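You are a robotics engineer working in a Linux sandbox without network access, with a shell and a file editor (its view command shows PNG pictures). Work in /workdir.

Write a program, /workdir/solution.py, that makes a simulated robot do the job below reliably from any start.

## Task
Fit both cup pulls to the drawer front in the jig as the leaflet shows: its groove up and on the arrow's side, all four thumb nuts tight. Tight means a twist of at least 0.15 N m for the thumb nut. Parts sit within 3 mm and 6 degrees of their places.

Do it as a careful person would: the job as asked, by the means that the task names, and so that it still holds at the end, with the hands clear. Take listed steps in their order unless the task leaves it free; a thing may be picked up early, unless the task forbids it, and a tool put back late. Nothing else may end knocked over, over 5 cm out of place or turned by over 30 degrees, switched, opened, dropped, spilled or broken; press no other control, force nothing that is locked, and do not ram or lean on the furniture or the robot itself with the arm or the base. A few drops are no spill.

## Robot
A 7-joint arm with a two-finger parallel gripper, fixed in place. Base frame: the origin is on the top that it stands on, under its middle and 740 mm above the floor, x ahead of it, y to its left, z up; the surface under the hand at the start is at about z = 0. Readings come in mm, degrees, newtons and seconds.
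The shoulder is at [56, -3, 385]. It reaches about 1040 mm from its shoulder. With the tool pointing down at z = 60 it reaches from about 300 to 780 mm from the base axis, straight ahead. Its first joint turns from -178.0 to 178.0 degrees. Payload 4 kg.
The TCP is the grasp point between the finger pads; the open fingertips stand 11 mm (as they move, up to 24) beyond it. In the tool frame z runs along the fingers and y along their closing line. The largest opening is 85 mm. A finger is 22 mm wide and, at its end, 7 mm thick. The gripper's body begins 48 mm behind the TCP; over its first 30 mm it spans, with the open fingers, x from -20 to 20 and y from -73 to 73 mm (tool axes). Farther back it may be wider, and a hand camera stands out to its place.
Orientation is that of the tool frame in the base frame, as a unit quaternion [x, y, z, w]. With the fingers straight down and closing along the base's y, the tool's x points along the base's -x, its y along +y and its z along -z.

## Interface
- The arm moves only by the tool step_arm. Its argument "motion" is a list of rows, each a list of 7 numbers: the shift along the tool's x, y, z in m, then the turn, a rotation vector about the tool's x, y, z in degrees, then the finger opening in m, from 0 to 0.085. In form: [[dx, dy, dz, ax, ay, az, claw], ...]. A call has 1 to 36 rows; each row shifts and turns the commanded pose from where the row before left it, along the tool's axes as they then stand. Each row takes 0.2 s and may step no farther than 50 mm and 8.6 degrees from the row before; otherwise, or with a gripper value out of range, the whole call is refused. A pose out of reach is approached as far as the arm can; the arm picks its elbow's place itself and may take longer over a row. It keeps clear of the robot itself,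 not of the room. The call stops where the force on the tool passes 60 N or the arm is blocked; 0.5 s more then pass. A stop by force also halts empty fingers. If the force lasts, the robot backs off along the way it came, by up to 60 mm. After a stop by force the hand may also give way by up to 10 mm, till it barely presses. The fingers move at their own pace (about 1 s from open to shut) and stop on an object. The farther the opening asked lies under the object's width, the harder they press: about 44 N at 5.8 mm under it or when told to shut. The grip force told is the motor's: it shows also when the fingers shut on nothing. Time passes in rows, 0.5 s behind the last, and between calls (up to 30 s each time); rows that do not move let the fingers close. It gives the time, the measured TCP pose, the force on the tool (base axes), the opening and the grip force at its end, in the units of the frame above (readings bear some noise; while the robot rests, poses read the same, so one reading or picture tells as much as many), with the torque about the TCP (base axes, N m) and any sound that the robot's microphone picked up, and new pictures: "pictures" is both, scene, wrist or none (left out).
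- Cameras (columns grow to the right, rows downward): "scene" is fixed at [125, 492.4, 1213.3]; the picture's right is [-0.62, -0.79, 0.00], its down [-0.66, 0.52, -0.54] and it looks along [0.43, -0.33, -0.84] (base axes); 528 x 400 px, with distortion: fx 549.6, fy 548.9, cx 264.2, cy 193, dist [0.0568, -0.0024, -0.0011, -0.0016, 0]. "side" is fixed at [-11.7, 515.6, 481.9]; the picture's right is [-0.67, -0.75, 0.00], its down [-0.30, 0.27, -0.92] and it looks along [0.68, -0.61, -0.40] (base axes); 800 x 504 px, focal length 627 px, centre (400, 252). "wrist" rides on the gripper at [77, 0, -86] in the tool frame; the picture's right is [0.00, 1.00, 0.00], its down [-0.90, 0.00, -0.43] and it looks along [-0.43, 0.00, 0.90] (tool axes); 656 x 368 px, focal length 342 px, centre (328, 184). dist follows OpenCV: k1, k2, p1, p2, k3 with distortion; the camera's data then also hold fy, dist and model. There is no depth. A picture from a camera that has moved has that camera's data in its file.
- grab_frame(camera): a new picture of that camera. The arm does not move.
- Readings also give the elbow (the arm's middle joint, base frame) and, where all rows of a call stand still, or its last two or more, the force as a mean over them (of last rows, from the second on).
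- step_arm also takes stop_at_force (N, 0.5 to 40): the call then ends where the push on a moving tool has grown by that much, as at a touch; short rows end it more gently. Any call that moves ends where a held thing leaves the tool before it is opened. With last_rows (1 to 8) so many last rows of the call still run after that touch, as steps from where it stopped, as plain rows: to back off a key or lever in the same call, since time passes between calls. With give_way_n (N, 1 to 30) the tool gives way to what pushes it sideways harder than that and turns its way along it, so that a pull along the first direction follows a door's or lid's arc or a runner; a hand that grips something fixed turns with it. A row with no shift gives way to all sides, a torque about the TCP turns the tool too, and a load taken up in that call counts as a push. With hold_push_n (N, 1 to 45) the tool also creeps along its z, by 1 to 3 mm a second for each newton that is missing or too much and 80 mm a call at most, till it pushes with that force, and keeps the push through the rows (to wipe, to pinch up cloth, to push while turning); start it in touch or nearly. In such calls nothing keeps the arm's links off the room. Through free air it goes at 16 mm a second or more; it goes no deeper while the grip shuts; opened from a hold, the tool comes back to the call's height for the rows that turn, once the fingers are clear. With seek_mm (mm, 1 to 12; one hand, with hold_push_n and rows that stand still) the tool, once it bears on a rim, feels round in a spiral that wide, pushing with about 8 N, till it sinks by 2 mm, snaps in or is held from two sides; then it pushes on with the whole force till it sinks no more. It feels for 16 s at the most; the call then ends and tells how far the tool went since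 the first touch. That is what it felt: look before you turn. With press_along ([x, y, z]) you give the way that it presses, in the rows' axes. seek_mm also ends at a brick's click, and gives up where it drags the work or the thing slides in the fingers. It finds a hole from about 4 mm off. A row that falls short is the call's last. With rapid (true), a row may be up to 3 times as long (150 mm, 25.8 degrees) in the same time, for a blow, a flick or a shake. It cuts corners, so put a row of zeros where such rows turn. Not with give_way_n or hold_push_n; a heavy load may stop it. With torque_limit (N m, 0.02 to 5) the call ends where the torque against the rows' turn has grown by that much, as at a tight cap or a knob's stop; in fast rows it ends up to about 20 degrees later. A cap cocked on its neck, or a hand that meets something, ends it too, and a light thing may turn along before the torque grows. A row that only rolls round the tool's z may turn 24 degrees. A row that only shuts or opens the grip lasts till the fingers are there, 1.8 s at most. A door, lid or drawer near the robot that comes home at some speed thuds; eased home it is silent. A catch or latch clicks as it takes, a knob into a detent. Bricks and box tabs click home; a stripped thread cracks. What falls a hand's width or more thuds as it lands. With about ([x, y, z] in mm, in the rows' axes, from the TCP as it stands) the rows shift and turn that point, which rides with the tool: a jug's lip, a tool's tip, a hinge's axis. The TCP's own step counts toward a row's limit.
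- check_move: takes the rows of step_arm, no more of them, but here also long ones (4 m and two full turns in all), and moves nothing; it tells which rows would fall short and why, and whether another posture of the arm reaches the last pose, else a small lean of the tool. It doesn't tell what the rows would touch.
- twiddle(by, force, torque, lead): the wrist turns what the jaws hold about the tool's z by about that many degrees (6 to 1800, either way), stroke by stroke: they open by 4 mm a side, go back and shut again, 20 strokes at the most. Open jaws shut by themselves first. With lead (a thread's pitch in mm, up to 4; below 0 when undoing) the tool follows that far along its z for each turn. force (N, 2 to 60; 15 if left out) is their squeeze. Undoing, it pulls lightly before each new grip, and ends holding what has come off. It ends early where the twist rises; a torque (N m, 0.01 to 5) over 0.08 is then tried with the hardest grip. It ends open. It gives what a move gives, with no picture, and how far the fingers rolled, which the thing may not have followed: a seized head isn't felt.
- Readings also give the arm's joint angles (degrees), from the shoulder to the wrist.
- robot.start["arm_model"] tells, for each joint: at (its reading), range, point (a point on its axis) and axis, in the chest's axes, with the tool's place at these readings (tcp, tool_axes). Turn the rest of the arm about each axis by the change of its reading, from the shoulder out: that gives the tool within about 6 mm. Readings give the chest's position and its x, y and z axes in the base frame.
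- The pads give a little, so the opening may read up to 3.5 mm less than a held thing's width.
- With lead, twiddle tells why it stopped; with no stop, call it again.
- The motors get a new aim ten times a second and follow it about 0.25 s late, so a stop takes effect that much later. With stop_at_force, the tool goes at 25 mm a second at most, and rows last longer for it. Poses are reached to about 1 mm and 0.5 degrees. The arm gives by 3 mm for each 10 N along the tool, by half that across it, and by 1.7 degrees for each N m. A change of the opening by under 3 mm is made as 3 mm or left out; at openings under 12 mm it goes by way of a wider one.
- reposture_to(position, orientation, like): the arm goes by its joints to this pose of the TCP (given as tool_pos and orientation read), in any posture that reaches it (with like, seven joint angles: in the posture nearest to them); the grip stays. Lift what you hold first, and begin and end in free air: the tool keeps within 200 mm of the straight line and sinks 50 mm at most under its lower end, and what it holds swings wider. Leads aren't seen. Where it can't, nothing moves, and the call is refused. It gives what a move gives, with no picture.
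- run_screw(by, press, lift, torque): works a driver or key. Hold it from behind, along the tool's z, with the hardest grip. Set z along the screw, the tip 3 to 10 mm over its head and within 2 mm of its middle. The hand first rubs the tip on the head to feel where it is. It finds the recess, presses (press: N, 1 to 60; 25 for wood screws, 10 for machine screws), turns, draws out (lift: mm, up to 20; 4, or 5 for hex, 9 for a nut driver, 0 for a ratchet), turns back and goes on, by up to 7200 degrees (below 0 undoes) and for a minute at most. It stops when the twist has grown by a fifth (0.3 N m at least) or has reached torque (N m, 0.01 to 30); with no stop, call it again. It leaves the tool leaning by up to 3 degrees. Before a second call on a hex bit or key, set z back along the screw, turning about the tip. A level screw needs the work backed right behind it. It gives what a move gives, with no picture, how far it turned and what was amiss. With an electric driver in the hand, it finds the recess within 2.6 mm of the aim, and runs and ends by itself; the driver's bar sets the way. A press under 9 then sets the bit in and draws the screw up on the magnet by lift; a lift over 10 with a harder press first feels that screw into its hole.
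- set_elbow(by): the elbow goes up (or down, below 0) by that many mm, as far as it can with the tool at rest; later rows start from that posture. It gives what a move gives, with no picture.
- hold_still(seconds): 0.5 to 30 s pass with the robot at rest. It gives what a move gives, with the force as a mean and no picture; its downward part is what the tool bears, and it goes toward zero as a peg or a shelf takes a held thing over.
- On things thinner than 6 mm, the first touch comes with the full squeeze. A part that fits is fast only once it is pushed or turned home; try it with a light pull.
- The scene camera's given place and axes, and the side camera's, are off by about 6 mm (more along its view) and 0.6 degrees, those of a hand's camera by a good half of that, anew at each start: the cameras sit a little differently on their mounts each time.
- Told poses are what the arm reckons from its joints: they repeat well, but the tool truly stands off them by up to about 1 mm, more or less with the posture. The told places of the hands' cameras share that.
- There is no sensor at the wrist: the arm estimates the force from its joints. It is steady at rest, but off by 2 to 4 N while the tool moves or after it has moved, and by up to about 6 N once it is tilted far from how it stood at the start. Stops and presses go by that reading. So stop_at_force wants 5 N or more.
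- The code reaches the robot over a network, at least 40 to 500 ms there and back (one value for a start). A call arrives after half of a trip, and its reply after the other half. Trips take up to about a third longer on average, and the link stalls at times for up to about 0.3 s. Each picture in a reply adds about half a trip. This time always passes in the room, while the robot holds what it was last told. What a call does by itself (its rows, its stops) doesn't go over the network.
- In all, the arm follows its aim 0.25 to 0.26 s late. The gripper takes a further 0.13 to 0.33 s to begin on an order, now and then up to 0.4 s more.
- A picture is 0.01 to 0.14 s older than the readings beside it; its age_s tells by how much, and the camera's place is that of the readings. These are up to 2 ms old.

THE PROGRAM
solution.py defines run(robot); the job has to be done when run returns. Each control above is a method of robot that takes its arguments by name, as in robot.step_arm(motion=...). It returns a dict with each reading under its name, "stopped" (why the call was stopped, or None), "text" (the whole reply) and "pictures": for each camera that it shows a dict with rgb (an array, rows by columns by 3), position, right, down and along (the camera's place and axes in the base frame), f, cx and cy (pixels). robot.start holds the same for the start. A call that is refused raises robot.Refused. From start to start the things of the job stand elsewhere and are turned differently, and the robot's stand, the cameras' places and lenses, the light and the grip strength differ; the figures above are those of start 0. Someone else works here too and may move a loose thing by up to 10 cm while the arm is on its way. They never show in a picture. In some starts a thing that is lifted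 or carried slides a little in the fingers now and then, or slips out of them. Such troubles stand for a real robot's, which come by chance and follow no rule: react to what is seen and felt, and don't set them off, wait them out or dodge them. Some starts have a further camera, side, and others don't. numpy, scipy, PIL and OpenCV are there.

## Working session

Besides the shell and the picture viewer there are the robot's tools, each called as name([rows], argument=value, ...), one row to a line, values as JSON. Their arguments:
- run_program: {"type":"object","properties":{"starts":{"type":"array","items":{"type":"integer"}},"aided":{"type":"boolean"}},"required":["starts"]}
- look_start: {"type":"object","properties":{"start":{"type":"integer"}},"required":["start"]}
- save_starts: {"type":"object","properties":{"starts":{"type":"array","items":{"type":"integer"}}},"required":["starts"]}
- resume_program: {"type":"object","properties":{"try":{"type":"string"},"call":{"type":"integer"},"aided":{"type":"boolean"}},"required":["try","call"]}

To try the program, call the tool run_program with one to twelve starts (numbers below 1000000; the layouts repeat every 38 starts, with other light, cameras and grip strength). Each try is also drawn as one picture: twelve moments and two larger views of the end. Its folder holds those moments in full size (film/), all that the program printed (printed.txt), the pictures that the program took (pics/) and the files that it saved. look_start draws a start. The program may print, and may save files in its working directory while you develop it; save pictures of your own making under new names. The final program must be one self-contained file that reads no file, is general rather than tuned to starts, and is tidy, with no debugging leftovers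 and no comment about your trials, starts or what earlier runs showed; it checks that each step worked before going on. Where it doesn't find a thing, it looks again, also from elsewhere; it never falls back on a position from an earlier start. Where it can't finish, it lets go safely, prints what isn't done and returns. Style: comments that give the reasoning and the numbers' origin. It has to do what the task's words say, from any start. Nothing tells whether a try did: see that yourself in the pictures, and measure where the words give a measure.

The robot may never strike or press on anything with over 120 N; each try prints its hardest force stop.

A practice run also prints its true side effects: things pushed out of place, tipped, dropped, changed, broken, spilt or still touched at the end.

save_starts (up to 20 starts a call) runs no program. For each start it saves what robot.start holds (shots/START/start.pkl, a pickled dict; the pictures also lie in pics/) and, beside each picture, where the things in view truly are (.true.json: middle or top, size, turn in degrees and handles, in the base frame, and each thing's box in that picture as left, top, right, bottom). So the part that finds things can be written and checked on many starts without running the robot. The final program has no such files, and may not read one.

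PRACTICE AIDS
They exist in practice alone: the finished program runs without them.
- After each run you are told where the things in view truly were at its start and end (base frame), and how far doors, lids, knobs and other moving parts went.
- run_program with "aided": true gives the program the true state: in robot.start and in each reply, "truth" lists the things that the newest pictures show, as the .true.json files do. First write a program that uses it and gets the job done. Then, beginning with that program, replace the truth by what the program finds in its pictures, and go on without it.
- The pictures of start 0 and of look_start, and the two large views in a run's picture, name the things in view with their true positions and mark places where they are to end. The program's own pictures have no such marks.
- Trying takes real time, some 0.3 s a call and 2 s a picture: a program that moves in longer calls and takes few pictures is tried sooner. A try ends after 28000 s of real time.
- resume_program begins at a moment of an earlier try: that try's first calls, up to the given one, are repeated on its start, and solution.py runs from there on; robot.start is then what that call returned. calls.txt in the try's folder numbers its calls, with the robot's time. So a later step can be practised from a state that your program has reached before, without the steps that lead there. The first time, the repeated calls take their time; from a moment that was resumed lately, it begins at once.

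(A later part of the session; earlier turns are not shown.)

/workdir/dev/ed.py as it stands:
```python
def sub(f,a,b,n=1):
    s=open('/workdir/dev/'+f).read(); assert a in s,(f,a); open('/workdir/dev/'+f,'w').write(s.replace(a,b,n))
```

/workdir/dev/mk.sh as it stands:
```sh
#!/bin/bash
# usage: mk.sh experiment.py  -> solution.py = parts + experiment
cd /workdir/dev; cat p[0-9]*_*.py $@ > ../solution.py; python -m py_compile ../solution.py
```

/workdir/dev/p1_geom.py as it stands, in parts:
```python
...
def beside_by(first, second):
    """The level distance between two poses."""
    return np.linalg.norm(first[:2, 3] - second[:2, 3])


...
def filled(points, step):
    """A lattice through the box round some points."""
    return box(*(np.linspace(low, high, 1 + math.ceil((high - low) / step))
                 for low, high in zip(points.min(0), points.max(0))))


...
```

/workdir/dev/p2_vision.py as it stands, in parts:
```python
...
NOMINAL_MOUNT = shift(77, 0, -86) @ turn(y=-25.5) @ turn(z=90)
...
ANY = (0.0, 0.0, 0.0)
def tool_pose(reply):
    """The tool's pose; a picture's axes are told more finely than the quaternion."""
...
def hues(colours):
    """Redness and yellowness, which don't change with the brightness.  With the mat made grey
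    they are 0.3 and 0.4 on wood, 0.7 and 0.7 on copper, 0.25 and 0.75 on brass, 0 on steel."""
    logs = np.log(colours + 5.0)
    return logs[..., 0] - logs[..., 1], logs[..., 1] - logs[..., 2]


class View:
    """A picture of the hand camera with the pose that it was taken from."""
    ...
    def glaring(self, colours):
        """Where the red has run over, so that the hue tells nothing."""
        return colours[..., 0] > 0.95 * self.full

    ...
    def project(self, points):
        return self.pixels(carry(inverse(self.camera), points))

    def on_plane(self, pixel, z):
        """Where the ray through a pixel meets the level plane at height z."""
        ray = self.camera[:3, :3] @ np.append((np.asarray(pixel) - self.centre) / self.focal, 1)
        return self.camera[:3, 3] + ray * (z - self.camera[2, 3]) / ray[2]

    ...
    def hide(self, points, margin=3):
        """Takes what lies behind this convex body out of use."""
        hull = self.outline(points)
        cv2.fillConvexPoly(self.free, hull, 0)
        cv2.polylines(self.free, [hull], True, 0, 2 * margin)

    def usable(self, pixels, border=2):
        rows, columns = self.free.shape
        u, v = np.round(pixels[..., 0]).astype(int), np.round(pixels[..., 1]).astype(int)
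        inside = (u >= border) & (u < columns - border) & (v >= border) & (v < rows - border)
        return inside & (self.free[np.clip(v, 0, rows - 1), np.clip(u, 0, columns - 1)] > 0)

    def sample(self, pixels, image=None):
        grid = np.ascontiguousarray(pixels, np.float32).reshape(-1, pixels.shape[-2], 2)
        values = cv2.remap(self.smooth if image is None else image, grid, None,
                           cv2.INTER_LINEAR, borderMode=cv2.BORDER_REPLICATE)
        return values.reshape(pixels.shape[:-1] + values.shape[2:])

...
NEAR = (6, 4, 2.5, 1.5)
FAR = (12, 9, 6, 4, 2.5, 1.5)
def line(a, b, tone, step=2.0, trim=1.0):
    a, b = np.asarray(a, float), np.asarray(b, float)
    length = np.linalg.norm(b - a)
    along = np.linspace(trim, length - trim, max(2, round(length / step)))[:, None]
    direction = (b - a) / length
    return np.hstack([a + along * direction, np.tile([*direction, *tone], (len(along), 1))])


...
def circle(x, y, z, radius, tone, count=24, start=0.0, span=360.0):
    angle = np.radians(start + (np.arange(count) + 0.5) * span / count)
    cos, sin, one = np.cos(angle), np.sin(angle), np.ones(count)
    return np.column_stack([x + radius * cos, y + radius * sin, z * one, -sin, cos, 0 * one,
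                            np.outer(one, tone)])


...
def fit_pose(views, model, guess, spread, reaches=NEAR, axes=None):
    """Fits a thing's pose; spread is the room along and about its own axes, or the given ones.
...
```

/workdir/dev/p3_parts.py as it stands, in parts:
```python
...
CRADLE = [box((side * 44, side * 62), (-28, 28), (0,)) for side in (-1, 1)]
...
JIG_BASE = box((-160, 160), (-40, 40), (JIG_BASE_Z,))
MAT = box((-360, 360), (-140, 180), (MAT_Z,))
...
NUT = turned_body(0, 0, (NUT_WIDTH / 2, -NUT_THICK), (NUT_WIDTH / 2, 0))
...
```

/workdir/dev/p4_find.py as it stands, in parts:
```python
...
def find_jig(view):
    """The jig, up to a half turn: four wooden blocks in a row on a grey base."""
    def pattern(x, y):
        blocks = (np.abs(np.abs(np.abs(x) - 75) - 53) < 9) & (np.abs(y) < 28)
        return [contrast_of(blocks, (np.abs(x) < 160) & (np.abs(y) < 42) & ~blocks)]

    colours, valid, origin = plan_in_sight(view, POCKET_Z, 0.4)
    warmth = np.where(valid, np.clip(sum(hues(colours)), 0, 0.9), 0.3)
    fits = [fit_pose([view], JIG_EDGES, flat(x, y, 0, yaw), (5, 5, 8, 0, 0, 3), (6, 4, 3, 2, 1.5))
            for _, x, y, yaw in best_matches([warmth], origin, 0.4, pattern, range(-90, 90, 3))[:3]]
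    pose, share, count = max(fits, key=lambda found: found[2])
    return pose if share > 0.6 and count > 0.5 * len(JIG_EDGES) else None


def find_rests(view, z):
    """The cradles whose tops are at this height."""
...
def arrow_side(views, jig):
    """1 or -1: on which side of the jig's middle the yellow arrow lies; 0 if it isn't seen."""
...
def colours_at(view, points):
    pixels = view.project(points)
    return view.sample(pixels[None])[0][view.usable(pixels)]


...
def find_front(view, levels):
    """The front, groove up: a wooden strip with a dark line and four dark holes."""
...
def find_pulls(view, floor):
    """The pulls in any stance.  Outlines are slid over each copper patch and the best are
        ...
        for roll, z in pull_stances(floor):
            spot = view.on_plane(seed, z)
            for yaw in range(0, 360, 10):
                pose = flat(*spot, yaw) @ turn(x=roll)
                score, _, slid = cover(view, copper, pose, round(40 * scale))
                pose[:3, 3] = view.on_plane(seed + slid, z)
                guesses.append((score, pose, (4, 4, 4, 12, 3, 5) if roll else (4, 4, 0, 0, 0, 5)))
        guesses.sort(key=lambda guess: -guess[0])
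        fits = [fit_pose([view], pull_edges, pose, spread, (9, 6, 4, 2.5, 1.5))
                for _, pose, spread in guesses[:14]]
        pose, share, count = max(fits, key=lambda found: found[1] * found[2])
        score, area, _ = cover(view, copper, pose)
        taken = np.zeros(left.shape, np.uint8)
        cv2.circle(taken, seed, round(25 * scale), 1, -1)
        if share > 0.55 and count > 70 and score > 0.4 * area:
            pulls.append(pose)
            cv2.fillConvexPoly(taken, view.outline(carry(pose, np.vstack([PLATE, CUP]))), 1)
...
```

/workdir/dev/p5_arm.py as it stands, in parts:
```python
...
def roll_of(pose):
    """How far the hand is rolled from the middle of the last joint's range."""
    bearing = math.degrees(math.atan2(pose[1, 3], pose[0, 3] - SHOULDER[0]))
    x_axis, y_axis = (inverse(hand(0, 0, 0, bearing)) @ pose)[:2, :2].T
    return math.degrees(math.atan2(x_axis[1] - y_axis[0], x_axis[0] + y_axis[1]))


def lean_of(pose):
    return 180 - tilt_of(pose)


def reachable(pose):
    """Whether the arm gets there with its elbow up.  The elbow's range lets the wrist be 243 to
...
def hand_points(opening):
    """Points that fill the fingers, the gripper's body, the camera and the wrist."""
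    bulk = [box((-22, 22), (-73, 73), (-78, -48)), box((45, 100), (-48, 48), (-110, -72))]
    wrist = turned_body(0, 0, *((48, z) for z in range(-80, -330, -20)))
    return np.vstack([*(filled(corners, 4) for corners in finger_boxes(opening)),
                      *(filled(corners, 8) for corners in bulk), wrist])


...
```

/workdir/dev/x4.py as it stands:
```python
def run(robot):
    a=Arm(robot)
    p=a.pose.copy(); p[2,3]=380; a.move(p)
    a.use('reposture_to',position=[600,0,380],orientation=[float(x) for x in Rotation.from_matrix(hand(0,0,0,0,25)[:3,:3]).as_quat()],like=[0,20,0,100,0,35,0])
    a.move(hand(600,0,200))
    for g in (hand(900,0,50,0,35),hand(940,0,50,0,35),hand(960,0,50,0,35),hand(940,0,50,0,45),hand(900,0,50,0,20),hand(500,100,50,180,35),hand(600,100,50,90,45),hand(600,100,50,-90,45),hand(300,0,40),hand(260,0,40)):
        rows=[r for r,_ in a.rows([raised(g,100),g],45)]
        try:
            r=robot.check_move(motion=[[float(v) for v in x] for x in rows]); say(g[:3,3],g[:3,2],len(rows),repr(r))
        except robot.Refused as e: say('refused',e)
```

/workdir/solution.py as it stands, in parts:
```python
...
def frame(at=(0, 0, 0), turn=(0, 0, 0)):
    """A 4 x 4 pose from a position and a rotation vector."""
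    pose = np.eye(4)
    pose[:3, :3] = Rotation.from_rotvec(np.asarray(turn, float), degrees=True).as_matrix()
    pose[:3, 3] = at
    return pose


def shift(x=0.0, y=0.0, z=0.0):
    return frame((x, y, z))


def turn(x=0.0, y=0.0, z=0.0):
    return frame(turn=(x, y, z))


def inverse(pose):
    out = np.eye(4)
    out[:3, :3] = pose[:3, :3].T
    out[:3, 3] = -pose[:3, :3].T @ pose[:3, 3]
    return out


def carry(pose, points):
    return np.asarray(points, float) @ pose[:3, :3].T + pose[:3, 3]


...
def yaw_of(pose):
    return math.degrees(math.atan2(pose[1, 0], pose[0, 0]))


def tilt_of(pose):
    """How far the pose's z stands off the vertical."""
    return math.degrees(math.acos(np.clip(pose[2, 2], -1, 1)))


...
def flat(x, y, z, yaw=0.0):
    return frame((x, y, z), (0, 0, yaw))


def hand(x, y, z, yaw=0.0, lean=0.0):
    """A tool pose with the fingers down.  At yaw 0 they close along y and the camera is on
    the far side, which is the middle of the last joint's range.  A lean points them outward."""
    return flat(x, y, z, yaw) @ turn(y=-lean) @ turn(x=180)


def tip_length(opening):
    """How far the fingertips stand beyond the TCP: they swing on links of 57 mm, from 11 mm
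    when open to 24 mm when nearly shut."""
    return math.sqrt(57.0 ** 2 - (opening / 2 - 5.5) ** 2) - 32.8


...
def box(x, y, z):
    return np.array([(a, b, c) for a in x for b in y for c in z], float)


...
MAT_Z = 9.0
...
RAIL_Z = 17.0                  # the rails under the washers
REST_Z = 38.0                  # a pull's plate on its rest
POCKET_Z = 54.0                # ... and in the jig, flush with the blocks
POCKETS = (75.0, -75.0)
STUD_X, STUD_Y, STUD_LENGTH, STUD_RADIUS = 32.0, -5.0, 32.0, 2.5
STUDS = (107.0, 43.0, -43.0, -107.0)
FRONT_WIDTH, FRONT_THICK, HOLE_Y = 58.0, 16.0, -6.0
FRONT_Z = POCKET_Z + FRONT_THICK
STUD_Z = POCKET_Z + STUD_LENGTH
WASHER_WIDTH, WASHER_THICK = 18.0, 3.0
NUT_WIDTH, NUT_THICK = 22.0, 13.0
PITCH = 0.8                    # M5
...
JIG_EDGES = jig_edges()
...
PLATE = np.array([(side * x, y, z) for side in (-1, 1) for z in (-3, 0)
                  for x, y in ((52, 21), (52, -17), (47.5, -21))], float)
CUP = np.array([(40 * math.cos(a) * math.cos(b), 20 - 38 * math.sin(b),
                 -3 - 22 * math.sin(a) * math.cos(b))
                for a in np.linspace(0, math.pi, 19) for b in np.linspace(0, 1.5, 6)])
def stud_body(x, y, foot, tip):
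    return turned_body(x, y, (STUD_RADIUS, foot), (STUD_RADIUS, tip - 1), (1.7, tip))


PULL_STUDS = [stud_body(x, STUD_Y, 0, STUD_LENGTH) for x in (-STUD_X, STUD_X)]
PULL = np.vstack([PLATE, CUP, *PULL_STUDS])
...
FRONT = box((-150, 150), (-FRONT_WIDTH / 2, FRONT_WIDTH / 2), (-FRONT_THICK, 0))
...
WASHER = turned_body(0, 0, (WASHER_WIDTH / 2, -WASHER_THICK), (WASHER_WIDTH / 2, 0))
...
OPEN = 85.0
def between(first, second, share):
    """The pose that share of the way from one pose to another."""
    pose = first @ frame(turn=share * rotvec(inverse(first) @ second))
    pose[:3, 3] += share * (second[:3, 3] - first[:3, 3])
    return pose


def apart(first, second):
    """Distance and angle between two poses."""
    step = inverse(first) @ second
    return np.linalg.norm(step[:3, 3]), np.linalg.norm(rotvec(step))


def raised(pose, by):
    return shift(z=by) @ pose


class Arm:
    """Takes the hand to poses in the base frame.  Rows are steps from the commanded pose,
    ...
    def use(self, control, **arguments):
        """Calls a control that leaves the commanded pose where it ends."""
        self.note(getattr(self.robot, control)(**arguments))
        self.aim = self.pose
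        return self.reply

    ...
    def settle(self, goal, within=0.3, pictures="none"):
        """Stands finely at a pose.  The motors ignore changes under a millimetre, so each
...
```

```bash
cd /workdir/dev; cat > p6_kinds.py <<'E'


# ------------------------------------------------------------------ the kinds of parts

# The tool's pose in the part's frame, the width between the pads, the opening to come with,
# how far back along the tool the way in begins, and how much this grip is disliked.
Grip = namedtuple("Grip", "pose width opening back cost")


class Kind:
    """What the job knows of a kind of part, besides its name, convex bodies, edges and grips.

    distance: from how far it fits well into a picture; least: how many edge samples must agree
    home: its y and z in the jig; lead_in: how far above home it first meets its seat
    short: how far above home it is let go; press: how far past that the hand aims, to feel it
    """
    short, press = 0.0, 4.0

    @property
    def points(self):
        return np.vstack(self.bodies)

    def aspects(self, pose):
        """The poses in which the part is the same to the hand."""
        return [pose]

    def fit(self, views, guess, spread, reaches=NEAR, axes=None):
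        pose, share, count = fit_pose(views, self.edges, guess, spread, reaches, axes)
        return pose if share > 0.5 and count >= self.least * len(views) else None


class Pull(Kind):
    name, bodies, edges = "pull", [PLATE, CUP, *PULL_STUDS], staticmethod(pull_edges)
    distance, least = 235.0, 40
    home, lead_in = (0.0, POCKET_Z), 3.0

    def __init__(self):
        self.grips = []
        # By the plate's long edges, near the fingertips so that the palm clears the studs.
        for yaw, lean in itertools.product((0, 180), range(-35, 36, 5)):
            for along, inset, cost in ((0, 9, 0), (0, 16, 15), (-18, 16, 30), (18, 16, 30)):
                if (inset == 9 or abs(lean) <= 20) and (along == 0 or abs(lean) <= 10):
                    pose = hand(along, 0, -1.5, yaw, lean) @ shift(z=-inset)
                    self.grips.append(Grip(pose, 42, 56, 40, cost))
        # By both studs from outside, with the fingers' lowest corner 3 mm over the plate.
        for yaw, lean, aside in itertools.product((-90, 90), range(-90, 91, 10), (0, -5, 5)):
            sin, cos = abs(math.sin(math.radians(lean))), math.cos(math.radians(lean))
            height = 3 + (11 + abs(aside)) * sin + 12 * cos
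            pose = hand(0, STUD_Y, height, yaw, lean) @ shift(aside, 0, -4)
            self.grips.append(Grip(pose, 69, 81, 35, 40 + 2 * abs(aside)))

    def find(self, view, level):
        return find_pulls(view, level + MAT_Z)


class Front(Kind):
    name, bodies, edges = "drawer front", [FRONT], staticmethod(front_edges)
    distance, least = 330.0, 50
    home, lead_in = (STUD_Y - HOLE_Y, FRONT_Z), STUD_LENGTH
    # Across its width, with the fingertips 1 mm short of its painted face.
    grips = [Grip(hand(0, 0, 4, yaw, lean), FRONT_WIDTH, 74, 30, 0)
             for yaw in (0, 180) for lean in (0, -12, 12, -24, 24)]

    def find(self, view, level):
        return find_front(view, (level + 30, level + 75))


class Disc(Kind):
    """A round part.  It is taken across its rim, the fingertips at one of a few depths."""
    distance, least = 190.0, 20

    def __init__(self):
        self.width, self.thick = np.ptp(self.points, axis=0)[[0, 2]]
        self.grips = []
        for lean, (rank, depth) in itertools.product((0, -10, 10, -20, 20, 30),
                                                     enumerate(self.depths)):
            corner = 11 * abs(math.sin(math.radians(lean)))
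            inset = tip_length(self.width) - (depth - corner) / math.cos(math.radians(lean))
            self.grips.append(Grip(hand(0, 0, 0, 0, lean) @ shift(z=-inset), self.width,
                                   self.width + 9, depth + 12, 15 * rank + abs(lean)))

    def aspects(self, pose):
        upright = flat(*pose[:3, 3]) if tilt_of(pose) < 8 else pose
        return [upright @ turn(z=yaw) for yaw in range(-90, 91, 15)]

    def find(self, view, level):
        found = []
        for floor in (RAIL_Z, MAT_Z - 4, FRONT_Z):
            z = level + floor + self.thick
            for spot in self.spots(view, z):
                pose = self.fit([view], flat(*spot, z), (3, 3, 6, 0, 0, 0), NEAR[1:])
                if pose is not None and not any(view.in_line(pose, other) for other in found):
                    found.append(pose)
        return found

    def fit(self, views, guess, spread, reaches=NEAR, axes=None):
        """The outline alone is too common, so the face's colour has to agree as well."""
        pose = super().fit(views, guess, spread, reaches, axes)
        if pose is None:
            return None
        face = carry(pose, circle(0, 0, 0, 0.33 * self.width, ANY)[:, :3])
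        colours = np.vstack([colours_at(view, face) for view in views])
        right = self.colour(colours) | views[0].glaring(colours)
        return pose if right.sum() > 0.7 * len(right) else None


class Washer(Disc):
    name, bodies, depths = "washer", [WASHER], (5.5, 4.2, 2.9)
    edges, spots, colour = map(staticmethod, (washer_edges, washer_spots, is_steel))
    home, lead_in = (STUD_Y, FRONT_Z + WASHER_THICK), STUD_Z - FRONT_Z
    # The fingertips reach below it, so it falls the last bit, guided by the stud.
    short, press = 4.5, 0.0


class Nut(Disc):
    name, bodies, depths = "thumb nut", [NUT], (10.0, 7.0)
    edges, spots, colour = map(staticmethod, (nut_edges, nut_spots, is_brass))
    home, lead_in = (STUD_Y, FRONT_Z + WASHER_THICK + NUT_THICK), STUD_Z - FRONT_Z - WASHER_THICK
    # Its bore takes 7 mm of the stud before the thread begins.
    short = lead_in - 7.0


PULLS, FRONTS, WASHERS, NUTS = KINDS = Pull(), Front(), Washer(), Nut()


class Place(namedtuple("Place", "kind x")):
    """Where along the jig a part belongs."""

    def pose(self, jig):
        return jig @ shift(self.x, *self.kind.home)

    def __str__(self):
        return f"the {self.kind.name} at {self.x:+.0f} mm along the jig"


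class Room:
    """A height map of what stands on the table, in cells of 2 mm."""
    CORNER, CELL, SIZE = np.array((0.0, -600.0)), 2.0, 600

    def __init__(self, jig):
        self.jig = jig
        self.places = np.stack(np.meshgrid(*self.CORNER[:, None]
                                           + self.CELL * np.arange(self.SIZE)), -1)
        # The leaflet stands at least 50 mm off a long edge of the mat and leans away from it.
        across = (self.places - jig[:2, 3]) @ jig[:2, 1] - MAT[:, 1].mean()
        self.height = np.float32(jig[2, 3] + np.clip(2 * (np.abs(across) - 210), 0, 270))
        self.grown = {}
        self.add(jig, [MAT, JIG_BASE])
        for x in POCKETS:
            self.add(jig @ shift(x, 0, POCKET_Z), CRADLE)

    def cells(self, points):
        cells = np.round((points[..., :2] - self.CORNER) / self.CELL)
        return np.clip(cells, 0, self.SIZE - 1).astype(np.int32)

    def cover(self, where, top):
        self.height[where] = np.maximum(self.height[where], top)
        self.grown = {}

    def footprint(self, points):
        mask = np.zeros(self.height.shape, np.uint8)
        return cv2.fillConvexPoly(mask, cv2.convexHull(self.cells(points)), 1) > 0

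    def add(self, pose, bodies):
        for body in bodies:
            points = carry(pose, body)
            self.cover(self.footprint(points), points[:, 2].max())

    def add_rails(self, views, part):
        """Takes all on the mat that is coloured in every view, but for the part, as a rail."""
        top = self.jig[2, 3] + RAIL_Z
        where = self.footprint(carry(self.jig, MAT * (0.97, 0.93, 1)))
        points = np.column_stack([self.places[where], np.full(where.sum(), top)])
        coloured, grey = np.zeros((2, len(points)), bool)
        for view in views:
            view.hide(part)
            pixels = view.project(points)
            seen, warm = view.usable(pixels), sum(hues(view.sample(pixels[:, None, None].reshape(
                -1, 1, 2)[:len(pixels)]) if False else view.nearest(pixels))) > 0.35
            coloured |= seen & warm
            grey |= seen & ~warm
        where[where] = coloured & ~grey
        self.cover(where, top)

    def gap(self, points, margin):
        """How far the points are above all that lies within the margin beside them."""
        if margin not in self.grown:
            size = 2 * round(margin / self.CELL) + 1
            disc = cv2.getStructuringElement(cv2.MORPH_ELLIPSE, (size, size))
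            self.grown[margin] = cv2.dilate(self.height, disc)
        columns, rows = self.cells(points).T
        return np.min(points[:, 2] - self.grown[margin][rows, columns])

    def strain(self, part, grip):
        """What it costs to have the hand at a part with this grip; infinite if it can't be."""
        tool = part @ grip.pose
        way_in = [tool @ shift(z=-grip.back * share) for share in (0, 0.3, 0.6, 1)]
        if lean_of(tool) > 50 or not all(map(reachable, (tool, way_in[-1], raised(tool, 70)))):
            return math.inf
        points = np.vstack([carry(tool, hand_points(grip.width)),
                            *(carry(pose, hand_points(grip.opening)) for pose in way_in)])
        # A touch of up to 1 mm is within what the map can tell, and the way in is guarded.
        if self.gap(points, 2) < -1:
            return math.inf
        tight = sum(self.gap(points, margin) < -1 for margin in (4, 8))
        return lean_of(tool) + 0.15 * abs(roll_of(tool)) + 12 * tight
E
python - <<'E'
from ed import sub
sub('p6_kinds.py','''            seen, warm = view.usable(pixels), sum(hues(view.sample(pixels[:, None, None].reshape(
                -1, 1, 2)[:len(pixels)]) if False else view.nearest(pixels))) > 0.35
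            coloured |= seen & warm
            grey |= seen & ~warm
''','''            seen = view.usable(pixels)
            columns, rows = np.round(pixels[seen]).astype(int).T
            warm = sum(hues(view.smooth[rows, columns])) > 0.35
            coloured[seen] |= warm
            grey[seen] |= ~warm
''')
sub('p2_vision.py','''    def on_plane(self, pixel, z):''','''    def shows(self, pose):
        """Whether a thing there would lie well within the picture."""
        return bool(self.usable(self.project(pose[:3, 3]), 50))

    def in_line(self, first, second):
        return np.linalg.norm(self.project(first[:3, 3]) - self.project(second[:3, 3])) < 8

    def on_plane(self, pixel, z):''')
sub('p4_find.py','''fit_pose([view], pull_edges, pose, spread, (9, 6, 4, 2.5, 1.5))''','''fit_pose([view], pull_edges, pose, spread, FAR[1:])''')
sub('p4_find.py','''(5, 5, 8, 0, 0, 3), (6, 4, 3, 2, 1.5))''','''(5, 5, 8, 0, 0, 3), FAR[1:])''')
E
cat > p7_bench.py <<'E'


# ------------------------------------------------------------------ looking and getting about

class Setback(Exception):
    """A step went wrong in a way that another try may mend."""


# A part in the hand: its kind, the grip, and the tool's pose in its frame as last measured.
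Held = namedtuple("Held", "kind grip tool")

# Spots in the jig's frame for the camera to sweep: along the mat, then round about it.
ALONG_MAT = [(x, 20, MAT_Z) for x in (265, 90, -90, -265)]
ROUND_ABOUT = [(x, y, MAT_Z) for y, xs in ((-110, (-350, -180, 0, 180, 350)),
                                           (130, (350, 180, 0, -180, -350))) for x in xs]


class Bench:
    """Knows where the kit's things are, keeps that up to date and takes the hand round them."""

    def __init__(self, robot):
        self.arm = Arm(robot)
        self.mount, self.balance = NOMINAL_MOUNT, np.ones(3)
        self.jig, self.held, self.rests = None, None, []
        self.loose = {kind: [] for kind in KINDS}
        self.fitted = {}

    def room(self, without=None):
        room = Room(self.jig)
        for rest in self.rests:
            room.add(rest, CRADLE)
        for kind, pose in [*((place.kind, pose) for place, pose in self.fitted.items()),
                           *((kind, pose) for kind in KINDS for pose in self.loose[kind])]:
            if pose is not without:
                room.add(pose, kind.bodies)
        return room

    def move(self, *goals, **options):
        """A move through free air, which nothing should stop."""
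        if not self.arm.move(*goals, **options):
            raise Setback(f"a move was stopped ({self.arm.reply['stopped']})")

    def look(self, *goals, **options):
        """A picture at the end of a move, once the arm has come to rest."""
        self.move(*goals, still=2, pictures="wrist", **options)
        self.arm.rest(0.5)
        return View(self.arm.reply, self.mount, self.balance)

    def go(self, goal, claw=None):
        """Goes up, over and down to a pose, clear of all that is known, and looks from there."""
        start, room = self.arm.aim, self.room()
        # Halfway the hand has the mean roll, so it never turns through the last joint's end.
        half = (roll_of(goal) - roll_of(start)) / 2
        middle = between(start @ turn(z=-half), goal @ turn(z=half), 0.5)
        points, clear = np.vstack([hand_points(round(self.arm.width)), hand_points(OPEN)]), 25
        if self.held:
            load = carry(inverse(self.held.tool), filled(self.held.kind.points, 6))
            points, clear = np.vstack([hand_points(self.held.grip.width), load]), 14
        level = max(pose[2, 3] + clear - room.gap(carry(pose, points), 12)
                    for leg in ((start, middle), (middle, goal))
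                    for pose in (between(*leg, share) for share in np.linspace(0, 1, 16)))
        up, middle, over = (raised(pose, max(level - pose[2, 3], 0))
                            for pose in (start, middle, goal))
        step = 25 if self.held else 40
        if level > start[2, 3] + 1:
            self.move(up, step=step)
        return self.look(middle, over, over, goal, claw=claw, step=step)

    def look_at(self, pose, distance, aside=0.0):
        """Looks at a spot with the hand as upright as the arm's reach allows."""
        room, spot = self.room(), pose[:3, 3]
        bearing = math.degrees(math.atan2(spot[1], spot[0] - SHOULDER[0]))
        for far, lean in itertools.product(distance + np.array((0, 30, 70, 130)),
                                           sorted(range(-30, 56, 5), key=abs)):
            # A little above the picture's middle, which keeps the spot clear of the fingers.
            tool = hand(0, 0, 0, bearing, lean)
            tool[:3, 3] = spot - carry(tool @ self.mount, (aside, -0.1 * far, far))
            if reachable(tool) and room.gap(carry(tool, hand_points(OPEN)), 12) > 26:
                return self.go(tool, OPEN)
        return None

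    def find_jig(self):
        """Goes over the middle of the arm's reach, high above the leaflet, and finds the jig."""
        arm, above = self.arm, hand(600, 0, 380, lean=25)
        self.move(raised(arm.aim, max(above[2, 3] - arm.aim[2, 3], 0)), claw=OPEN)
        # With the elbow up, and the last joint in the middle of its range.
        arm.use("reposture_to", position=above[:3, 3].tolist(), like=[0, 20, 0, 100, 0, 35, 0],
                orientation=Rotation.from_matrix(above[:3, :3]).as_quat().tolist())
        for x, y in ((0, 0), (80, 130), (80, -130), (-70, -200), (-70, 200), (180, 0)):
            self.look(shift(x, y) @ above)
            view = View(arm.reply, margin=12)
            self.jig = find_jig(view)
            if self.jig is not None:
                return view
        raise Setback("the jig isn't to be seen")

    def calibrate(self, first):
        """The camera sits some mm off its told place, more than the parts' play.  Its true
        mount and the jig's pose are fitted together to the jig's blocks, seen from seven poses."""
        (x, y, z), yaw = self.jig[:3, 3], yaw_of(self.jig)
        tools = [hand(x, y, z + 200), *(hand(x, y, z + 150, yaw + by) for by in (-90, 0, 90, 0)),
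                 *(hand(x + by, y, z + 125, lean=35) for by in (-75, 75))]
        replies = []
        for tool in filter(reachable, tools):
            if any(np.allclose(tool, tool_pose(reply), atol=3) for reply in replies) and False:
                continue
            self.look(tool)
            replies.append(self.arm.reply)
        views = [first, *(View(reply, margin=8) for reply in replies)]

        def mount(values):
            return frame(values[:3]) @ NOMINAL_MOUNT @ frame(turn=values[3:6])

        def jig(values):
            return self.jig @ frame(values[6:9], values[9:])

        def placer(view):
            return lambda values: inverse(view.tool @ mount(values)) @ jig(values)

        values, support = fit([(view, JIG_EDGES, placer(view)) for view in views],
                              (3, 3, 5, 0.5, 0.5, 0.5, 4, 4, 6, 0.03, 0.03, 1), (18, 14, *FAR))
        in_sight, agree = np.sum(support, 0)
        if agree < 0.6 * in_sight or len(views) < 5:
            raise Setback("the pictures of the jig don't agree")
        self.mount, self.jig = mount(values), jig(values)
        # The mat beside the jig is grey, which gives the white balance.
        beside_jig = carry(self.jig, box([side * x for side in (-1, 1) for x in range(170, 200, 5)],
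                                         range(-30, 31, 5), (MAT_Z,)))
        grey = np.median(np.vstack([colours_at(view, beside_jig) for view in views]), 0)
        self.balance = grey.mean() / grey
        side = arrow_side([View(reply, self.mount, self.balance) for reply in replies], self.jig)
        if not side:
            raise Setback("the jig's arrow isn't to be seen")
        self.jig = self.jig @ turn(z=90 - 90 * side)

    def scan(self, kind, view):
        """Brings the list of a kind's loose parts up to date with a picture."""
        if view is None:
            return []
        for place, pose in self.fitted.items():
            if place.kind is kind:
                view.hide(carry(pose, kind.points))
        found = kind.find(view, self.jig[2, 3])
        self.loose[kind] = found + [pose for pose in self.loose[kind] if not view.shows(pose)
                                    and all(beside_by(pose, other) > 15 for other in found)]
        if kind is PULLS:
            self.rests += [rest for rest in find_rests(view, self.jig[2, 3] + REST_Z)
                           if all(beside_by(rest, other) > 15 for other in self.rests)]
        return found

    def survey(self):
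        self.calibrate(self.find_jig())
        for spot in ALONG_MAT:
            view = self.look_at(self.jig @ shift(*spot), 310)
            for kind in KINDS:
                self.scan(kind, view)

    def hints(self, kind, near):
        """Where loose parts may lie: where they were last seen, the nearest first, and then
        wherever one turns up as the camera sweeps the table."""
        tried = []
        for spot in (None, *ALONG_MAT, *ROUND_ABOUT):
            if spot:
                self.scan(kind, self.look_at(self.jig @ shift(*spot), 270))
            while untried := [pose for pose in self.loose[kind]
                              if all(beside_by(pose, other) > 8 for other in tried)]:
                tried.append(min(untried, key=lambda pose: beside_by(pose, near) + tilt_of(pose)))
                yield tried[-1]

    def measure(self, kind, hint):
        """The pose of the loose part near a hint, from two views 80 mm apart, and those views."""
        first = self.look_at(hint, kind.distance, -40)
        found = [pose for pose in self.scan(kind, first) if beside_by(pose, hint) < 50]
        if not found:
            return None, []
        guess = min(found, key=lambda pose: beside_by(pose, hint))
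        second = self.look_at(guess, kind.distance, 40)
        if second is None:
            return None, []
        pose = kind.fit([first, second], guess, (3, 3, 6, 5, 3, 3), FAR)
        if pose is not None:
            self.loose[kind] = [pose if other is guess else other for other in self.loose[kind]]
        return pose, [first, second]

    def inspect(self, place, expected):
        """The pose of a part that should be at its place, from two views; None if it isn't."""
        kind = place.kind
        views = [self.look_at(expected, kind.distance, aside) for aside in (-40, 40)]
        if None in views:
            raise Setback(f"there is no way to look at {place}")
        if kind is WASHERS:
            for view in views:
                view.hide(carry(expected, stud_body(0, 0, 0, STUD_Z - kind.home[1])), 1)
        return kind.fit(views, expected, (1.5, 1.5, 3, 2, 2, 2), FAR[1:])
E
python - <<'E'
from ed import sub
sub('p7_bench.py','''            if any(np.allclose(tool, tool_pose(reply), atol=3) for reply in replies) and False:
                continue
''','')
sub('p7_bench.py','''        tools = [hand(x, y, z + 200), *(hand(x, y, z + 150, yaw + by) for by in (-90, 0, 90, 0)),
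                 *(hand(x + by, y, z + 125, lean=35) for by in (-75, 75))]''','''        tools = [hand(x, y, z + 200), *(hand(x, y, z + 150, yaw) for yaw in (-90, 0, 90)),
                 *(hand(x + by, y, z + 125, lean=35) for by in (-75, 75))]''')
sub('p7_bench.py',"(x, y, z), yaw = self.jig[:3, 3], yaw_of(self.jig)","x, y, z = self.jig[:3, 3]")
E
cat > p8_job.py <<'E'


# ------------------------------------------------------------------ the job

# The leaflet's order.
PLACES = [*(Place(PULLS, x) for x in POCKETS), Place(FRONTS, 0.0),
          *(Place(WASHERS, x) for x in STUDS), *(Place(NUTS, x) for x in STUDS)]
TRIES = 7
TOUCH = 6.0       # N; the arm's estimate of the force is off by up to 4 N
# N m.  The task's 0.15 plus 0.1, by which the estimate may be off, and a little to spare.
TWIST = 0.28


class Job:
    def __init__(self, robot):
        self.bench = Bench(robot)
        self.arm = self.bench.arm
        self.tight = set()

    # -------------------------------------------------------------- taking a part

    def choose_grip(self, kind, pose, views, place):
        """The least strained way to take a part and bring it home, as the part's aspect, the
        grip and its pose at the end.  A pull that lies too askew for that is brought to a free
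        spot of the mat in a better stance."""
        room = self.bench.room(without=pose)
        room.add_rails(views, carry(pose, kind.points))
        takes = [(grip.cost + room.strain(part, grip), part, grip)
                 for grip in kind.grips for part in kind.aspects(pose)]
        takes = sorted((take for take in takes if take[0] < math.inf), key=lambda take: take[0])
        homes = [(0, home) for home in kind.aspects(raised(place.pose(self.bench.jig), kind.short))]
        for ends in (homes, self.spare_spots(kind, room)):
            ways = [(cost + extra + room.strain(end, grip), part, grip, end)
                    for cost, part, grip in takes[:24] for extra, end in ends]
            cost, *way = min(ways, key=lambda way: way[0], default=(math.inf,))
            if cost < math.inf:
                return *way, ends is homes
        return None

    def spare_spots(self, kind, room):
        """Poses in which a pull may be laid on the mat, each with how much it is disliked."""
        spots = []
        if kind is PULLS:
            for x, yaw, roll in itertools.product((-120, 0, 120), (0, 90, 180, -90),
                                                  (25, 45, -10, -40, 70, 100)):
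                pose = self.bench.jig @ flat(x, 112, 0, yaw) @ turn(x=roll)
                pose = raised(pose, self.bench.jig[2, 3] + MAT_Z - carry(pose, PULL)[:, 2].min())
                if room.gap(carry(pose, filled(PULL, 8)) * (1, 1, 0), 12) > -MAT_Z - 5:
                    spots.append((3 * abs(roll - 25), pose))
        return spots

    def take(self, kind, pose, part, grip):
        bench, arm = self.bench, self.arm
        before = part @ grip.pose @ shift(z=-grip.back)
        view = bench.go(before, grip.opening)
        # A last look from close by, since it may have been moved while the arm was on its way.
        seen = kind.fit([view], pose, (2, 2, 0, 0, 0, 2), FAR[1:], flat(*pose[:3, 3]))
        if seen is None or beside_by(seen, pose) > 3:
            raise Setback(f"the {kind.name} is no longer where it was")
        tool = shift(*(seen - pose)[:3, 3]) @ part @ grip.pose
        arm.move(tool @ shift(z=-grip.back + 2), tool, step=5, still=1, stop_at_force=TOUCH)
        off = inverse(tool) @ arm.pose
        if off[2, 3] < -2:
            bench.move(before, step=8)
            raise Setback(f"the fingers met something on their way to the {kind.name}")
        arm.grip(0)
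        # The pads give by up to 3.5 mm.
        if not -4 < arm.width - grip.width < 2:
            arm.grip(grip.opening)
            bench.move(before, step=8)
            raise Setback(f"the fingers didn't close on the {kind.name} as meant")
        bench.loose[kind] = [other for other in bench.loose[kind] if other is not pose]
        bench.held = Held(kind, grip, grip.pose @ shift(off[0, 3], 0, off[2, 3]))
        bench.move(raised(arm.aim, 12), step=4)

    def fetch(self, place):
        """Takes a loose part for a place; gives the pose that it is to have there."""
        bench, kind = self.bench, place.kind
        for hint in itertools.islice(bench.hints(kind, place.pose(bench.jig)), 20):
            pose, views = bench.measure(kind, hint)
            way = None if pose is None else self.choose_grip(kind, pose, views, place)
            if way:
                part, grip, end, home = way
                self.take(kind, pose, part, grip)
                if home:
                    return end
                self.lay_down(end)
                return self.fetch(place)
        raise Setback(f"no loose {kind.name} can be found and taken")

    def check_hold(self, view):
        """Measures how the part lies in the hand.  Between flat pads it can only slide along
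        them and turn about the closing line."""
        bench, held = self.bench, self.bench.held
        if self.arm.width < held.grip.width - 6:
            raise Setback(f"the {held.kind.name} has slipped out of the fingers")
        guess = view.tool @ inverse(held.tool)
        axes = view.tool.copy()
        axes[:3, 3] = guess[:3, 3]
        spread = (0.3, 0.1, 2, 0.2, 2, 0.2) if isinstance(held.kind, Disc) else (2, .2, 2, .5, 3, .3)
        pose = held.kind.fit([view], guess, spread, FAR, axes)
        if pose is not None:
            bench.held = held._replace(tool=inverse(pose) @ view.tool)
        view.hide(carry(guess if pose is None else pose, held.kind.points))

    # -------------------------------------------------------------- putting it down

    def let_go(self):
        """Opens the fingers and draws them back the way they came."""
        bench, (kind, grip, tool) = self.bench, self.bench.held
        pose = self.arm.pose @ inverse(tool)
        self.arm.grip(grip.opening)
        bench.held = None
        bench.loose[kind].append(pose)
        bench.move(self.arm.pose @ shift(z=-grip.back), step=8)
        return pose

    def lay_down(self, spot):
        bench = self.bench
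        self.check_hold(bench.go(raised(spot @ bench.held.tool, 30)))
        self.arm.move(raised(spot @ bench.held.tool, -6), step=3, stop_at_force=TOUCH)
        self.let_go()

    def seat_of(self, place, view):
        """Where a part's home is right now, from what it is to go on."""
        bench, kind = self.bench, place.kind
        if kind is PULLS:
            jig, share, count = fit_pose([view], JIG_EDGES, bench.jig, (1, 1, 0, 0, 0, 0.1))
            return place.pose(jig if share > 0.6 and count > 40 else bench.jig)
        if kind is FRONTS:
            studs = np.vstack([carry(bench.fitted[Place(PULLS, x)],
                                     box((STUD_X, -STUD_X), (STUD_Y,), (0,))) for x in POCKETS])
            along = np.array(STUDS) @ studs
            yaw = math.degrees(math.atan2(along[1], along[0]))
            return flat(*studs.mean(0)[:2], place.pose(bench.jig)[2, 3], yaw) @ shift(y=-HOLE_Y)
        hole = carry(bench.fitted[Place(FRONTS, 0.0)], (place.x, HOLE_Y, 0))
        tip = flat(*hole[:2], bench.jig[2, 3] + STUD_Z)
        seen, share, count = fit_pose([view], stud_edges, tip, (1, 1, 0, 0, 0, 0))
        tip = seen if share > 0.5 and count > 10 else tip
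        return flat(*tip[:2, 3], place.pose(bench.jig)[2, 3])

    def insert(self, place, end):
        """Lowers the held part into its seat, and feels for the way in if it catches."""
        bench, arm, kind = self.bench, self.arm, place.kind
        caught = kind.lead_in - kind.short
        for _ in range(3):
            # High enough for the camera to see the seat past the part.
            view = bench.go(raised(end @ bench.held.tool, caught + 25))
            self.check_hold(view)
            seat = raised(self.seat_of(place, view), kind.short)
            end = min(kind.aspects(seat), key=lambda aspect: apart(aspect, end)[1])
            tool = end @ bench.held.tool
            if not arm.settle(raised(tool, caught + 4)):
                raise Setback(f"the way to {place} was stopped ({arm.reply['stopped']})")
            arm.move(raised(tool, -kind.press), step=2, stop_at_force=TOUCH)
            self.check_width()
            if arm.pose[2, 3] - tool[2, 3] > max(caught / 2, 2):
                arm.move(still=2, hold_push_n=TOUCH, seek_mm=3,
                         press_along=(-arm.pose[2, :3]).tolist())
                self.check_width()
            if arm.pose[2, 3] - tool[2, 3] < max(caught / 2, 2):
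                return
            bench.move(raised(arm.pose, 10), step=4)
        raise Setback(f"{place} doesn't go in")

    def check_width(self):
        held = self.bench.held
        if self.arm.width < held.grip.width - 6:
            raise Setback(f"the {held.kind.name} has slipped out of the fingers")

    def fit_part(self, place):
        bench, kind = self.bench, place.kind
        self.insert(place, self.fetch(place))
        left = self.let_go()
        home = place.pose(bench.jig)
        expected = shift(*(left - home)[:2, 3]) @ raised(home, kind.short if kind is NUTS else 0)
        pose = bench.inspect(place, expected)
        if (pose is None or beside_by(pose, home) > 3.5 or abs(pose[2, 3] - expected[2, 3]) > 2.5
                or tilt_of(pose) > 6):
            raise Setback(f"{place} isn't seen to sit right")
        bench.loose[kind] = [other for other in bench.loose[kind] if other is not left]
        bench.fitted[place] = pose

    # -------------------------------------------------------------- tightening

    def tighten(self, place):
        """Runs a started nut down until the twist asked for is reached with the nut at home."""
        bench, arm = self.bench, self.arm
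        home, grip = place.pose(bench.jig), NUTS.grips[0]
        nut = bench.fitted[place]
        tool = flat(*nut[:3, 3]) @ grip.pose
        bench.go(raised(tool, grip.back), grip.opening + 2)
        bench.move(tool, step=5, still=1, stop_at_force=TOUCH)
        left = max(nut[2, 3] - home[2, 3], 0) / PITCH * 360 + 720
        stopped = None
        while left > 6 and not stopped:
            by = min(left, 1800)
            stopped = arm.use("twiddle", by=by, lead=PITCH, torque=TWIST)["stopped"]
            left -= by
        arm.claw = arm.width
        bench.move(raised(arm.pose, grip.back), step=8)
        nut = bench.inspect(place, flat(*nut[:2, 3], home[2, 3]))
        if nut is None:
            del bench.fitted[place]
            raise Setback(f"{place} isn't on its stud")
        bench.fitted[place] = nut
        if not stopped or "torque asked" not in stopped or nut[2, 3] > home[2, 3] + 2:
            raise Setback(f"{place} hasn't come tight ({stopped})")
        self.tight.add(place)

    # -------------------------------------------------------------- the whole

    def recover(self):
        """Frees the hand after a setback: a part still held goes back on the mat."""
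        bench, arm, held = self.bench, self.arm, self.bench.held
        if held and arm.width < held.grip.width - 6:
            bench.loose[held.kind].append(flat(*arm.pose[:2, 3], bench.jig[2, 3] + REST_Z))
            bench.held = None
        elif held:
            room = bench.room()
            spots = [bench.jig @ shift(x, 112, MAT_Z - held.kind.points[:, 2].min())
                     for x in (0, -60, 60, -120, 120)]
            self.lay_down(max(spots, key=lambda spot: room.gap(
                carry(spot, filled(held.kind.points, 6)), 20)))
        arm.move(raised(arm.pose, max(170 - arm.pose[2, 3], 0)))

    def persist(self, step, *arguments):
        for left in reversed(range(TRIES)):
            try:
                return step(*arguments)
            except Setback as setback:
                print(f"Setback: {setback}.")
                self.recover()
                if not left:
                    raise

    def work(self):
        self.persist(self.bench.survey)
        for place in PLACES:
            self.persist(self.fit_part, place)
            if place.kind is NUTS:
                self.persist(self.tighten, place)

    def undone(self):
        return [f"{place} is not {'tight' if place in self.bench.fitted else 'fitted'}"
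                for place in PLACES
                if place not in (self.tight if place.kind is NUTS else self.bench.fitted)]


def run(robot):
    job = Job(robot)
    try:
        job.work()
    except (Setback, robot.Refused) as trouble:
        print(f"Stopped: {trouble}.")
    job.arm.move(raised(job.arm.pose, max(250 - job.arm.pose[2, 3], 0)), claw=OPEN)
    print("Not done: " + "; ".join(job.undone()) + "." if job.undone() else "Done.")
E
cat > xl.py <<'E'


import pickle as _pickle, traceback as _tb
_run = run
class _Logged:
    def __init__(self, robot):
        self._r = robot; self.start = robot.start; self.Refused = robot.Refused
        self._f = open('log.pkl', 'wb'); self._put('start', {}, robot.start)
    def _put(self, name, kw, r):
        r = dict(r)
        if r.get('pictures'):
            r['pictures'] = {c: {**p, 'rgb': cv2.imencode('.png', np.ascontiguousarray(p['rgb'][..., :3]))[1]} for c, p in r['pictures'].items() if c == 'wrist'}
        _pickle.dump((name, kw, r), self._f); self._f.flush()
    def __getattr__(self, name):
        def call(**kw):
            try: r = getattr(self._r, name)(**kw)
            except self.Refused as e:
                self._put(name, kw, {'refused': str(e)}); raise
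            self._put(name, kw, r); return r
        return call
def run(robot):
    _run(_Logged(robot))
E
./mk.sh xl.py && wc -l ../solution.py
```

```text
1503 ../solution.py
```

run_program(starts=[1], aided=true)

```text
start 1: the program crashed; ended at 1023 s after 269 calls; force stops 0; side effects: none; picture: runs/017_start1/film.png
truly, at the start (base frame, mm): drawer front middle [650.0, -93.0, 27.0], turned -180.0 degrees; copper cup pull middle [915.0, -40.0, 41.0], turned -180.0 degrees; copper cup pull middle [915.0, 75.0, 41.0], turned -180.0 degrees; thick washer middle [415.0, -60.0, 19.0], turned -180.0 degrees; thick washer middle [355.0, -60.0, 19.0], turned -180.0 degrees; thick washer middle [415.0, -5.0, 19.0], turned -180.0 degrees; thick washer middle [355.0, -5.0, 19.0], turned -180.0 degrees; thumb nut middle [415.0, 65.0, 16.0], turned 180.0 degrees; thumb nut middle [355.0, 65.0, 16.0], turned 180.0 degrees; thumb nut middle [398.0, 141.0, 16.0], turned -94.0 degrees; thumb nut middle [355.0, 125.0, 16.0], turned 180.0 degrees; drawer leaflet middle [688.0, -314.0, 133.0], turned 178.0 degrees
truly, at the end (base frame, mm): drawer front middle [666.0, 7.0, 65.0], turned -178.0 degrees; copper cup pull middle [740.0, 10.0, 59.0], turned 180.0 degrees; copper cup pull middle [590.0, 5.0, 57.0], turned -179.0 degrees; thick washer middle [709.0, 3.0, 74.0], turned 151.0 degrees; thick washer middle [559.0, -2.0, 74.0], turned 135.0 degrees; thick washer middle [773.0, 3.0, 74.0], turned -178.0 degrees; thick washer middle [623.0, -1.0, 74.0], turned 132.0 degrees; thumb nut middle [772.0, 2.0, 82.0], turned 139.0 degrees; thumb nut middle [622.0, -1.0, 85.0], turned -57.0 degrees; thumb nut middle [708.0, 2.0, 82.0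], turned -148.0 degrees; thumb nut middle [355.0, 125.0, 16.0], turned 180.0 degrees; pull jig middle [664.0, 7.0, 32.0], turned -179.0 degrees; drawer project board middle [650.0, 30.0, 19.0], turned 180.0 degrees; drawer leaflet middle [688.0, -314.0, 133.0], turned 178.0 degrees
Setback: the thumb nut at +107 mm along the jig hasn't come tight (None).
Setback: a move was stopped (stopped in row 4: the force on the tool changed by as much as was asked; the commanded pose now lies on the row's line, as far along as the tool got).
Setback: the thumb nut at +43 mm along the jig hasn't come tight (the grip shut on nothing).
Setback: the thumb nut at +43 mm along the jig hasn't come tight (it turns too hard, or the strokes slip, at about 0.26 N m).
Setback: a move was stopped (stopped in row 4: the force on the tool changed by as much as was asked; the commanded pose now lies on the row's line, as far along as the tool got).
Setback: the thumb nut at -43 mm along the jig isn't on its stud.
Traceback (most recent call last):
  File "solution.py", line 1503, in run
    _run(_Logged(robot))
    ~~~~^^^^^^^^^^^^^^^^
  File "solution.py", line 1477, in run
    job.work()
    ~~~~~~~~^^
  File "solution.py", line 1466, in work
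    self.persist(self.tighten, place)
    ~~~~~~~~~~~~^^^^^^^^^^^^^^^^^^^^^
  File "solution.py", line 1454, in persist
    return step(*arguments)
  File "solution.py", line 1414, in tighten
    nut = bench.fitted[place]
          ~~~~~~~~~~~~^^^^^^^
KeyError: Place(kind=<<run_path>.Nut object at 0x7f5f9579d400>, x=-43.0)
```

```bash
cd /workdir/dev; cat > rp.py <<'E'
"""offline replay: python rp.py RUN [new] [v]   (RUN like 017_start1)"""
import sys,pickle,glob,traceback,numpy as np,cv2
from PIL import Image
np.set_printoptions(precision=1,suppress=True,linewidth=170)
def load(run):
    f=open(f'/workdir/runs/{run}/log.pkl','rb'); L=[]
    while True:
        try: L.append(pickle.load(f))
        except Exception: break
    return L
def dec(r):
    r=dict(r)
    if r.get('pictures'): r['pictures']={c:{**p,'rgb':cv2.imdecode(p['rgb'],1)} for c,p in r['pictures'].items()}
    return r
class End(BaseException): pass
class Fake:
    class Refused(Exception): pass
    def __init__(s,run,verbose=False):
        s.L=load(run); s.i=0; s.start=dec(s.L[0][2]); s.last=s.start; s.verbose=verbose; s.warned=False
    def __getattr__(s,name):
        def call(**kw):
            s.i+=1
            if s.i>=len(s.L): print('log ends'); raise End()
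            n,k,r=s.L[s.i]
            if n!=name or k.get('pictures')!=kw.get('pictures'): print('diverged at',s.i,n,name); raise End()
            if 'refused' in r: raise s.Refused(r['refused'])
            s.last=dec(r)
            if s.verbose and (r.get('stopped') or name=='twiddle' or s.verbose>1): print('   #%d'%s.i,name,{a:b for a,b in k.items() if a not in('motion','pictures','press_along')},np.array(r['tool_pos']),'w',r['grip_width'],'F',np.array(r['contact_force']),r.get('fingers rolled',''),(r['stopped'] or '')[:150])
            return s.last
        return call
def source(run,new):
    if new: return ''.join(open(f).read() for f in sorted(glob.glob('/workdir/dev/p[0-9]*_*.py')))
    return open(f'/workdir/runs/{run}/solution.py').read().split('\nimport pickle as _pickle')[0]
def env(run,new):
    G={}; exec(compile(source(run,new),'sol','exec'),G); return G
def fmt(G,p,J=None):
    if p is None: return 'None'
    q=p if J is None else G['inverse'](J)@p
    e=G['Rotation'].from_matrix(q[:3,:3]).as_euler('ZYX',degrees=True)
    return '(%.1f %.1f %.1f|%.1f %.1f %.1f)'%(*q[:3,3],*e)
def trace(G,R):
    def wrap(cls,name,after):
        f=getattr(G[cls],name)
        def g(self,*a,**k):
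            pre=getattr(getattr(self,'bench',self),'held',None)
            out=f(self,*a,**k); after(self,a,out,pre); return out
        setattr(G[cls],name,g)
    F=lambda p,J=None: fmt(G,p,J)
    def truth(p,kind):
        T=[t for t in R.last.get('truth',[]) if kind.name.split()[-1] in t['name']]
        if not T or p is None: return ''
        t=min(T,key=lambda t:np.linalg.norm(np.array(t['centre'][:2])-p[:2,3])); return 'true %s y%s t%s'%(np.array(t['centre']),t.get('yaw'),t.get('tilt'))
    wrap('Bench','calibrate',lambda s,a,o,p:print('#%d jig'%R.i,F(s.jig),'mount',F(s.mount,G['NOMINAL_MOUNT']),s.balance))
    wrap('Bench','survey',lambda s,a,o,p:[print(' ',k.name,[np.round((G['inverse'](s.jig)@q)[:3,3]).astype(int).tolist() for q in v]) for k,v in s.loose.items()])
    wrap('Bench','measure',lambda s,a,o,p:print('#%d measure'%R.i,a[0].name,F(o[0]),truth(o[0],a[0])))
    wrap('Bench','inspect',lambda s,a,o,p:print('#%d  inspect'%R.i,F(o,a[0].pose(s.jig)),truth(o,a[0].kind)))
    wrap('Job','take',lambda s,a,o,p:print('#%d  took'%R.i,'lean %.0f roll %.0f'%(G['lean_of'](s.arm.pose),G['roll_of'](s.arm.pose)),'w',s.arm.width,'cost',a[3].cost,'off',F(s.bench.held.tool,a[3].pose)))
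    wrap('Job','check_hold',lambda s,a,o,p:print('#%d  hold'%R.i,'same' if s.bench.held is p else F(G['inverse'](s.bench.held.tool)@p.tool)))
    wrap('Job','seat_of',lambda s,a,o,p:print('#%d  seat'%R.i,F(o,a[0].pose(s.bench.jig))))
    wrap('Job','insert',lambda s,a,o,p:print('#%d  in'%R.i,F(s.arm.pose@G['inverse'](s.bench.held.tool),a[0].pose(s.bench.jig))))
def play(run,new=False,verbose=1,hook=None,quiet=False):
    G=env(run,new); R=Fake(run,0 if quiet else verbose)
    if not quiet: trace(G,R)
    if hook: hook(G,R)
    try: G['run'](R)
    except End: pass
    return G,R
if __name__=='__main__':
    play(sys.argv[1],'new' in sys.argv,2 if 'v' in sys.argv else 1)
E
```

```text
(no output)
```

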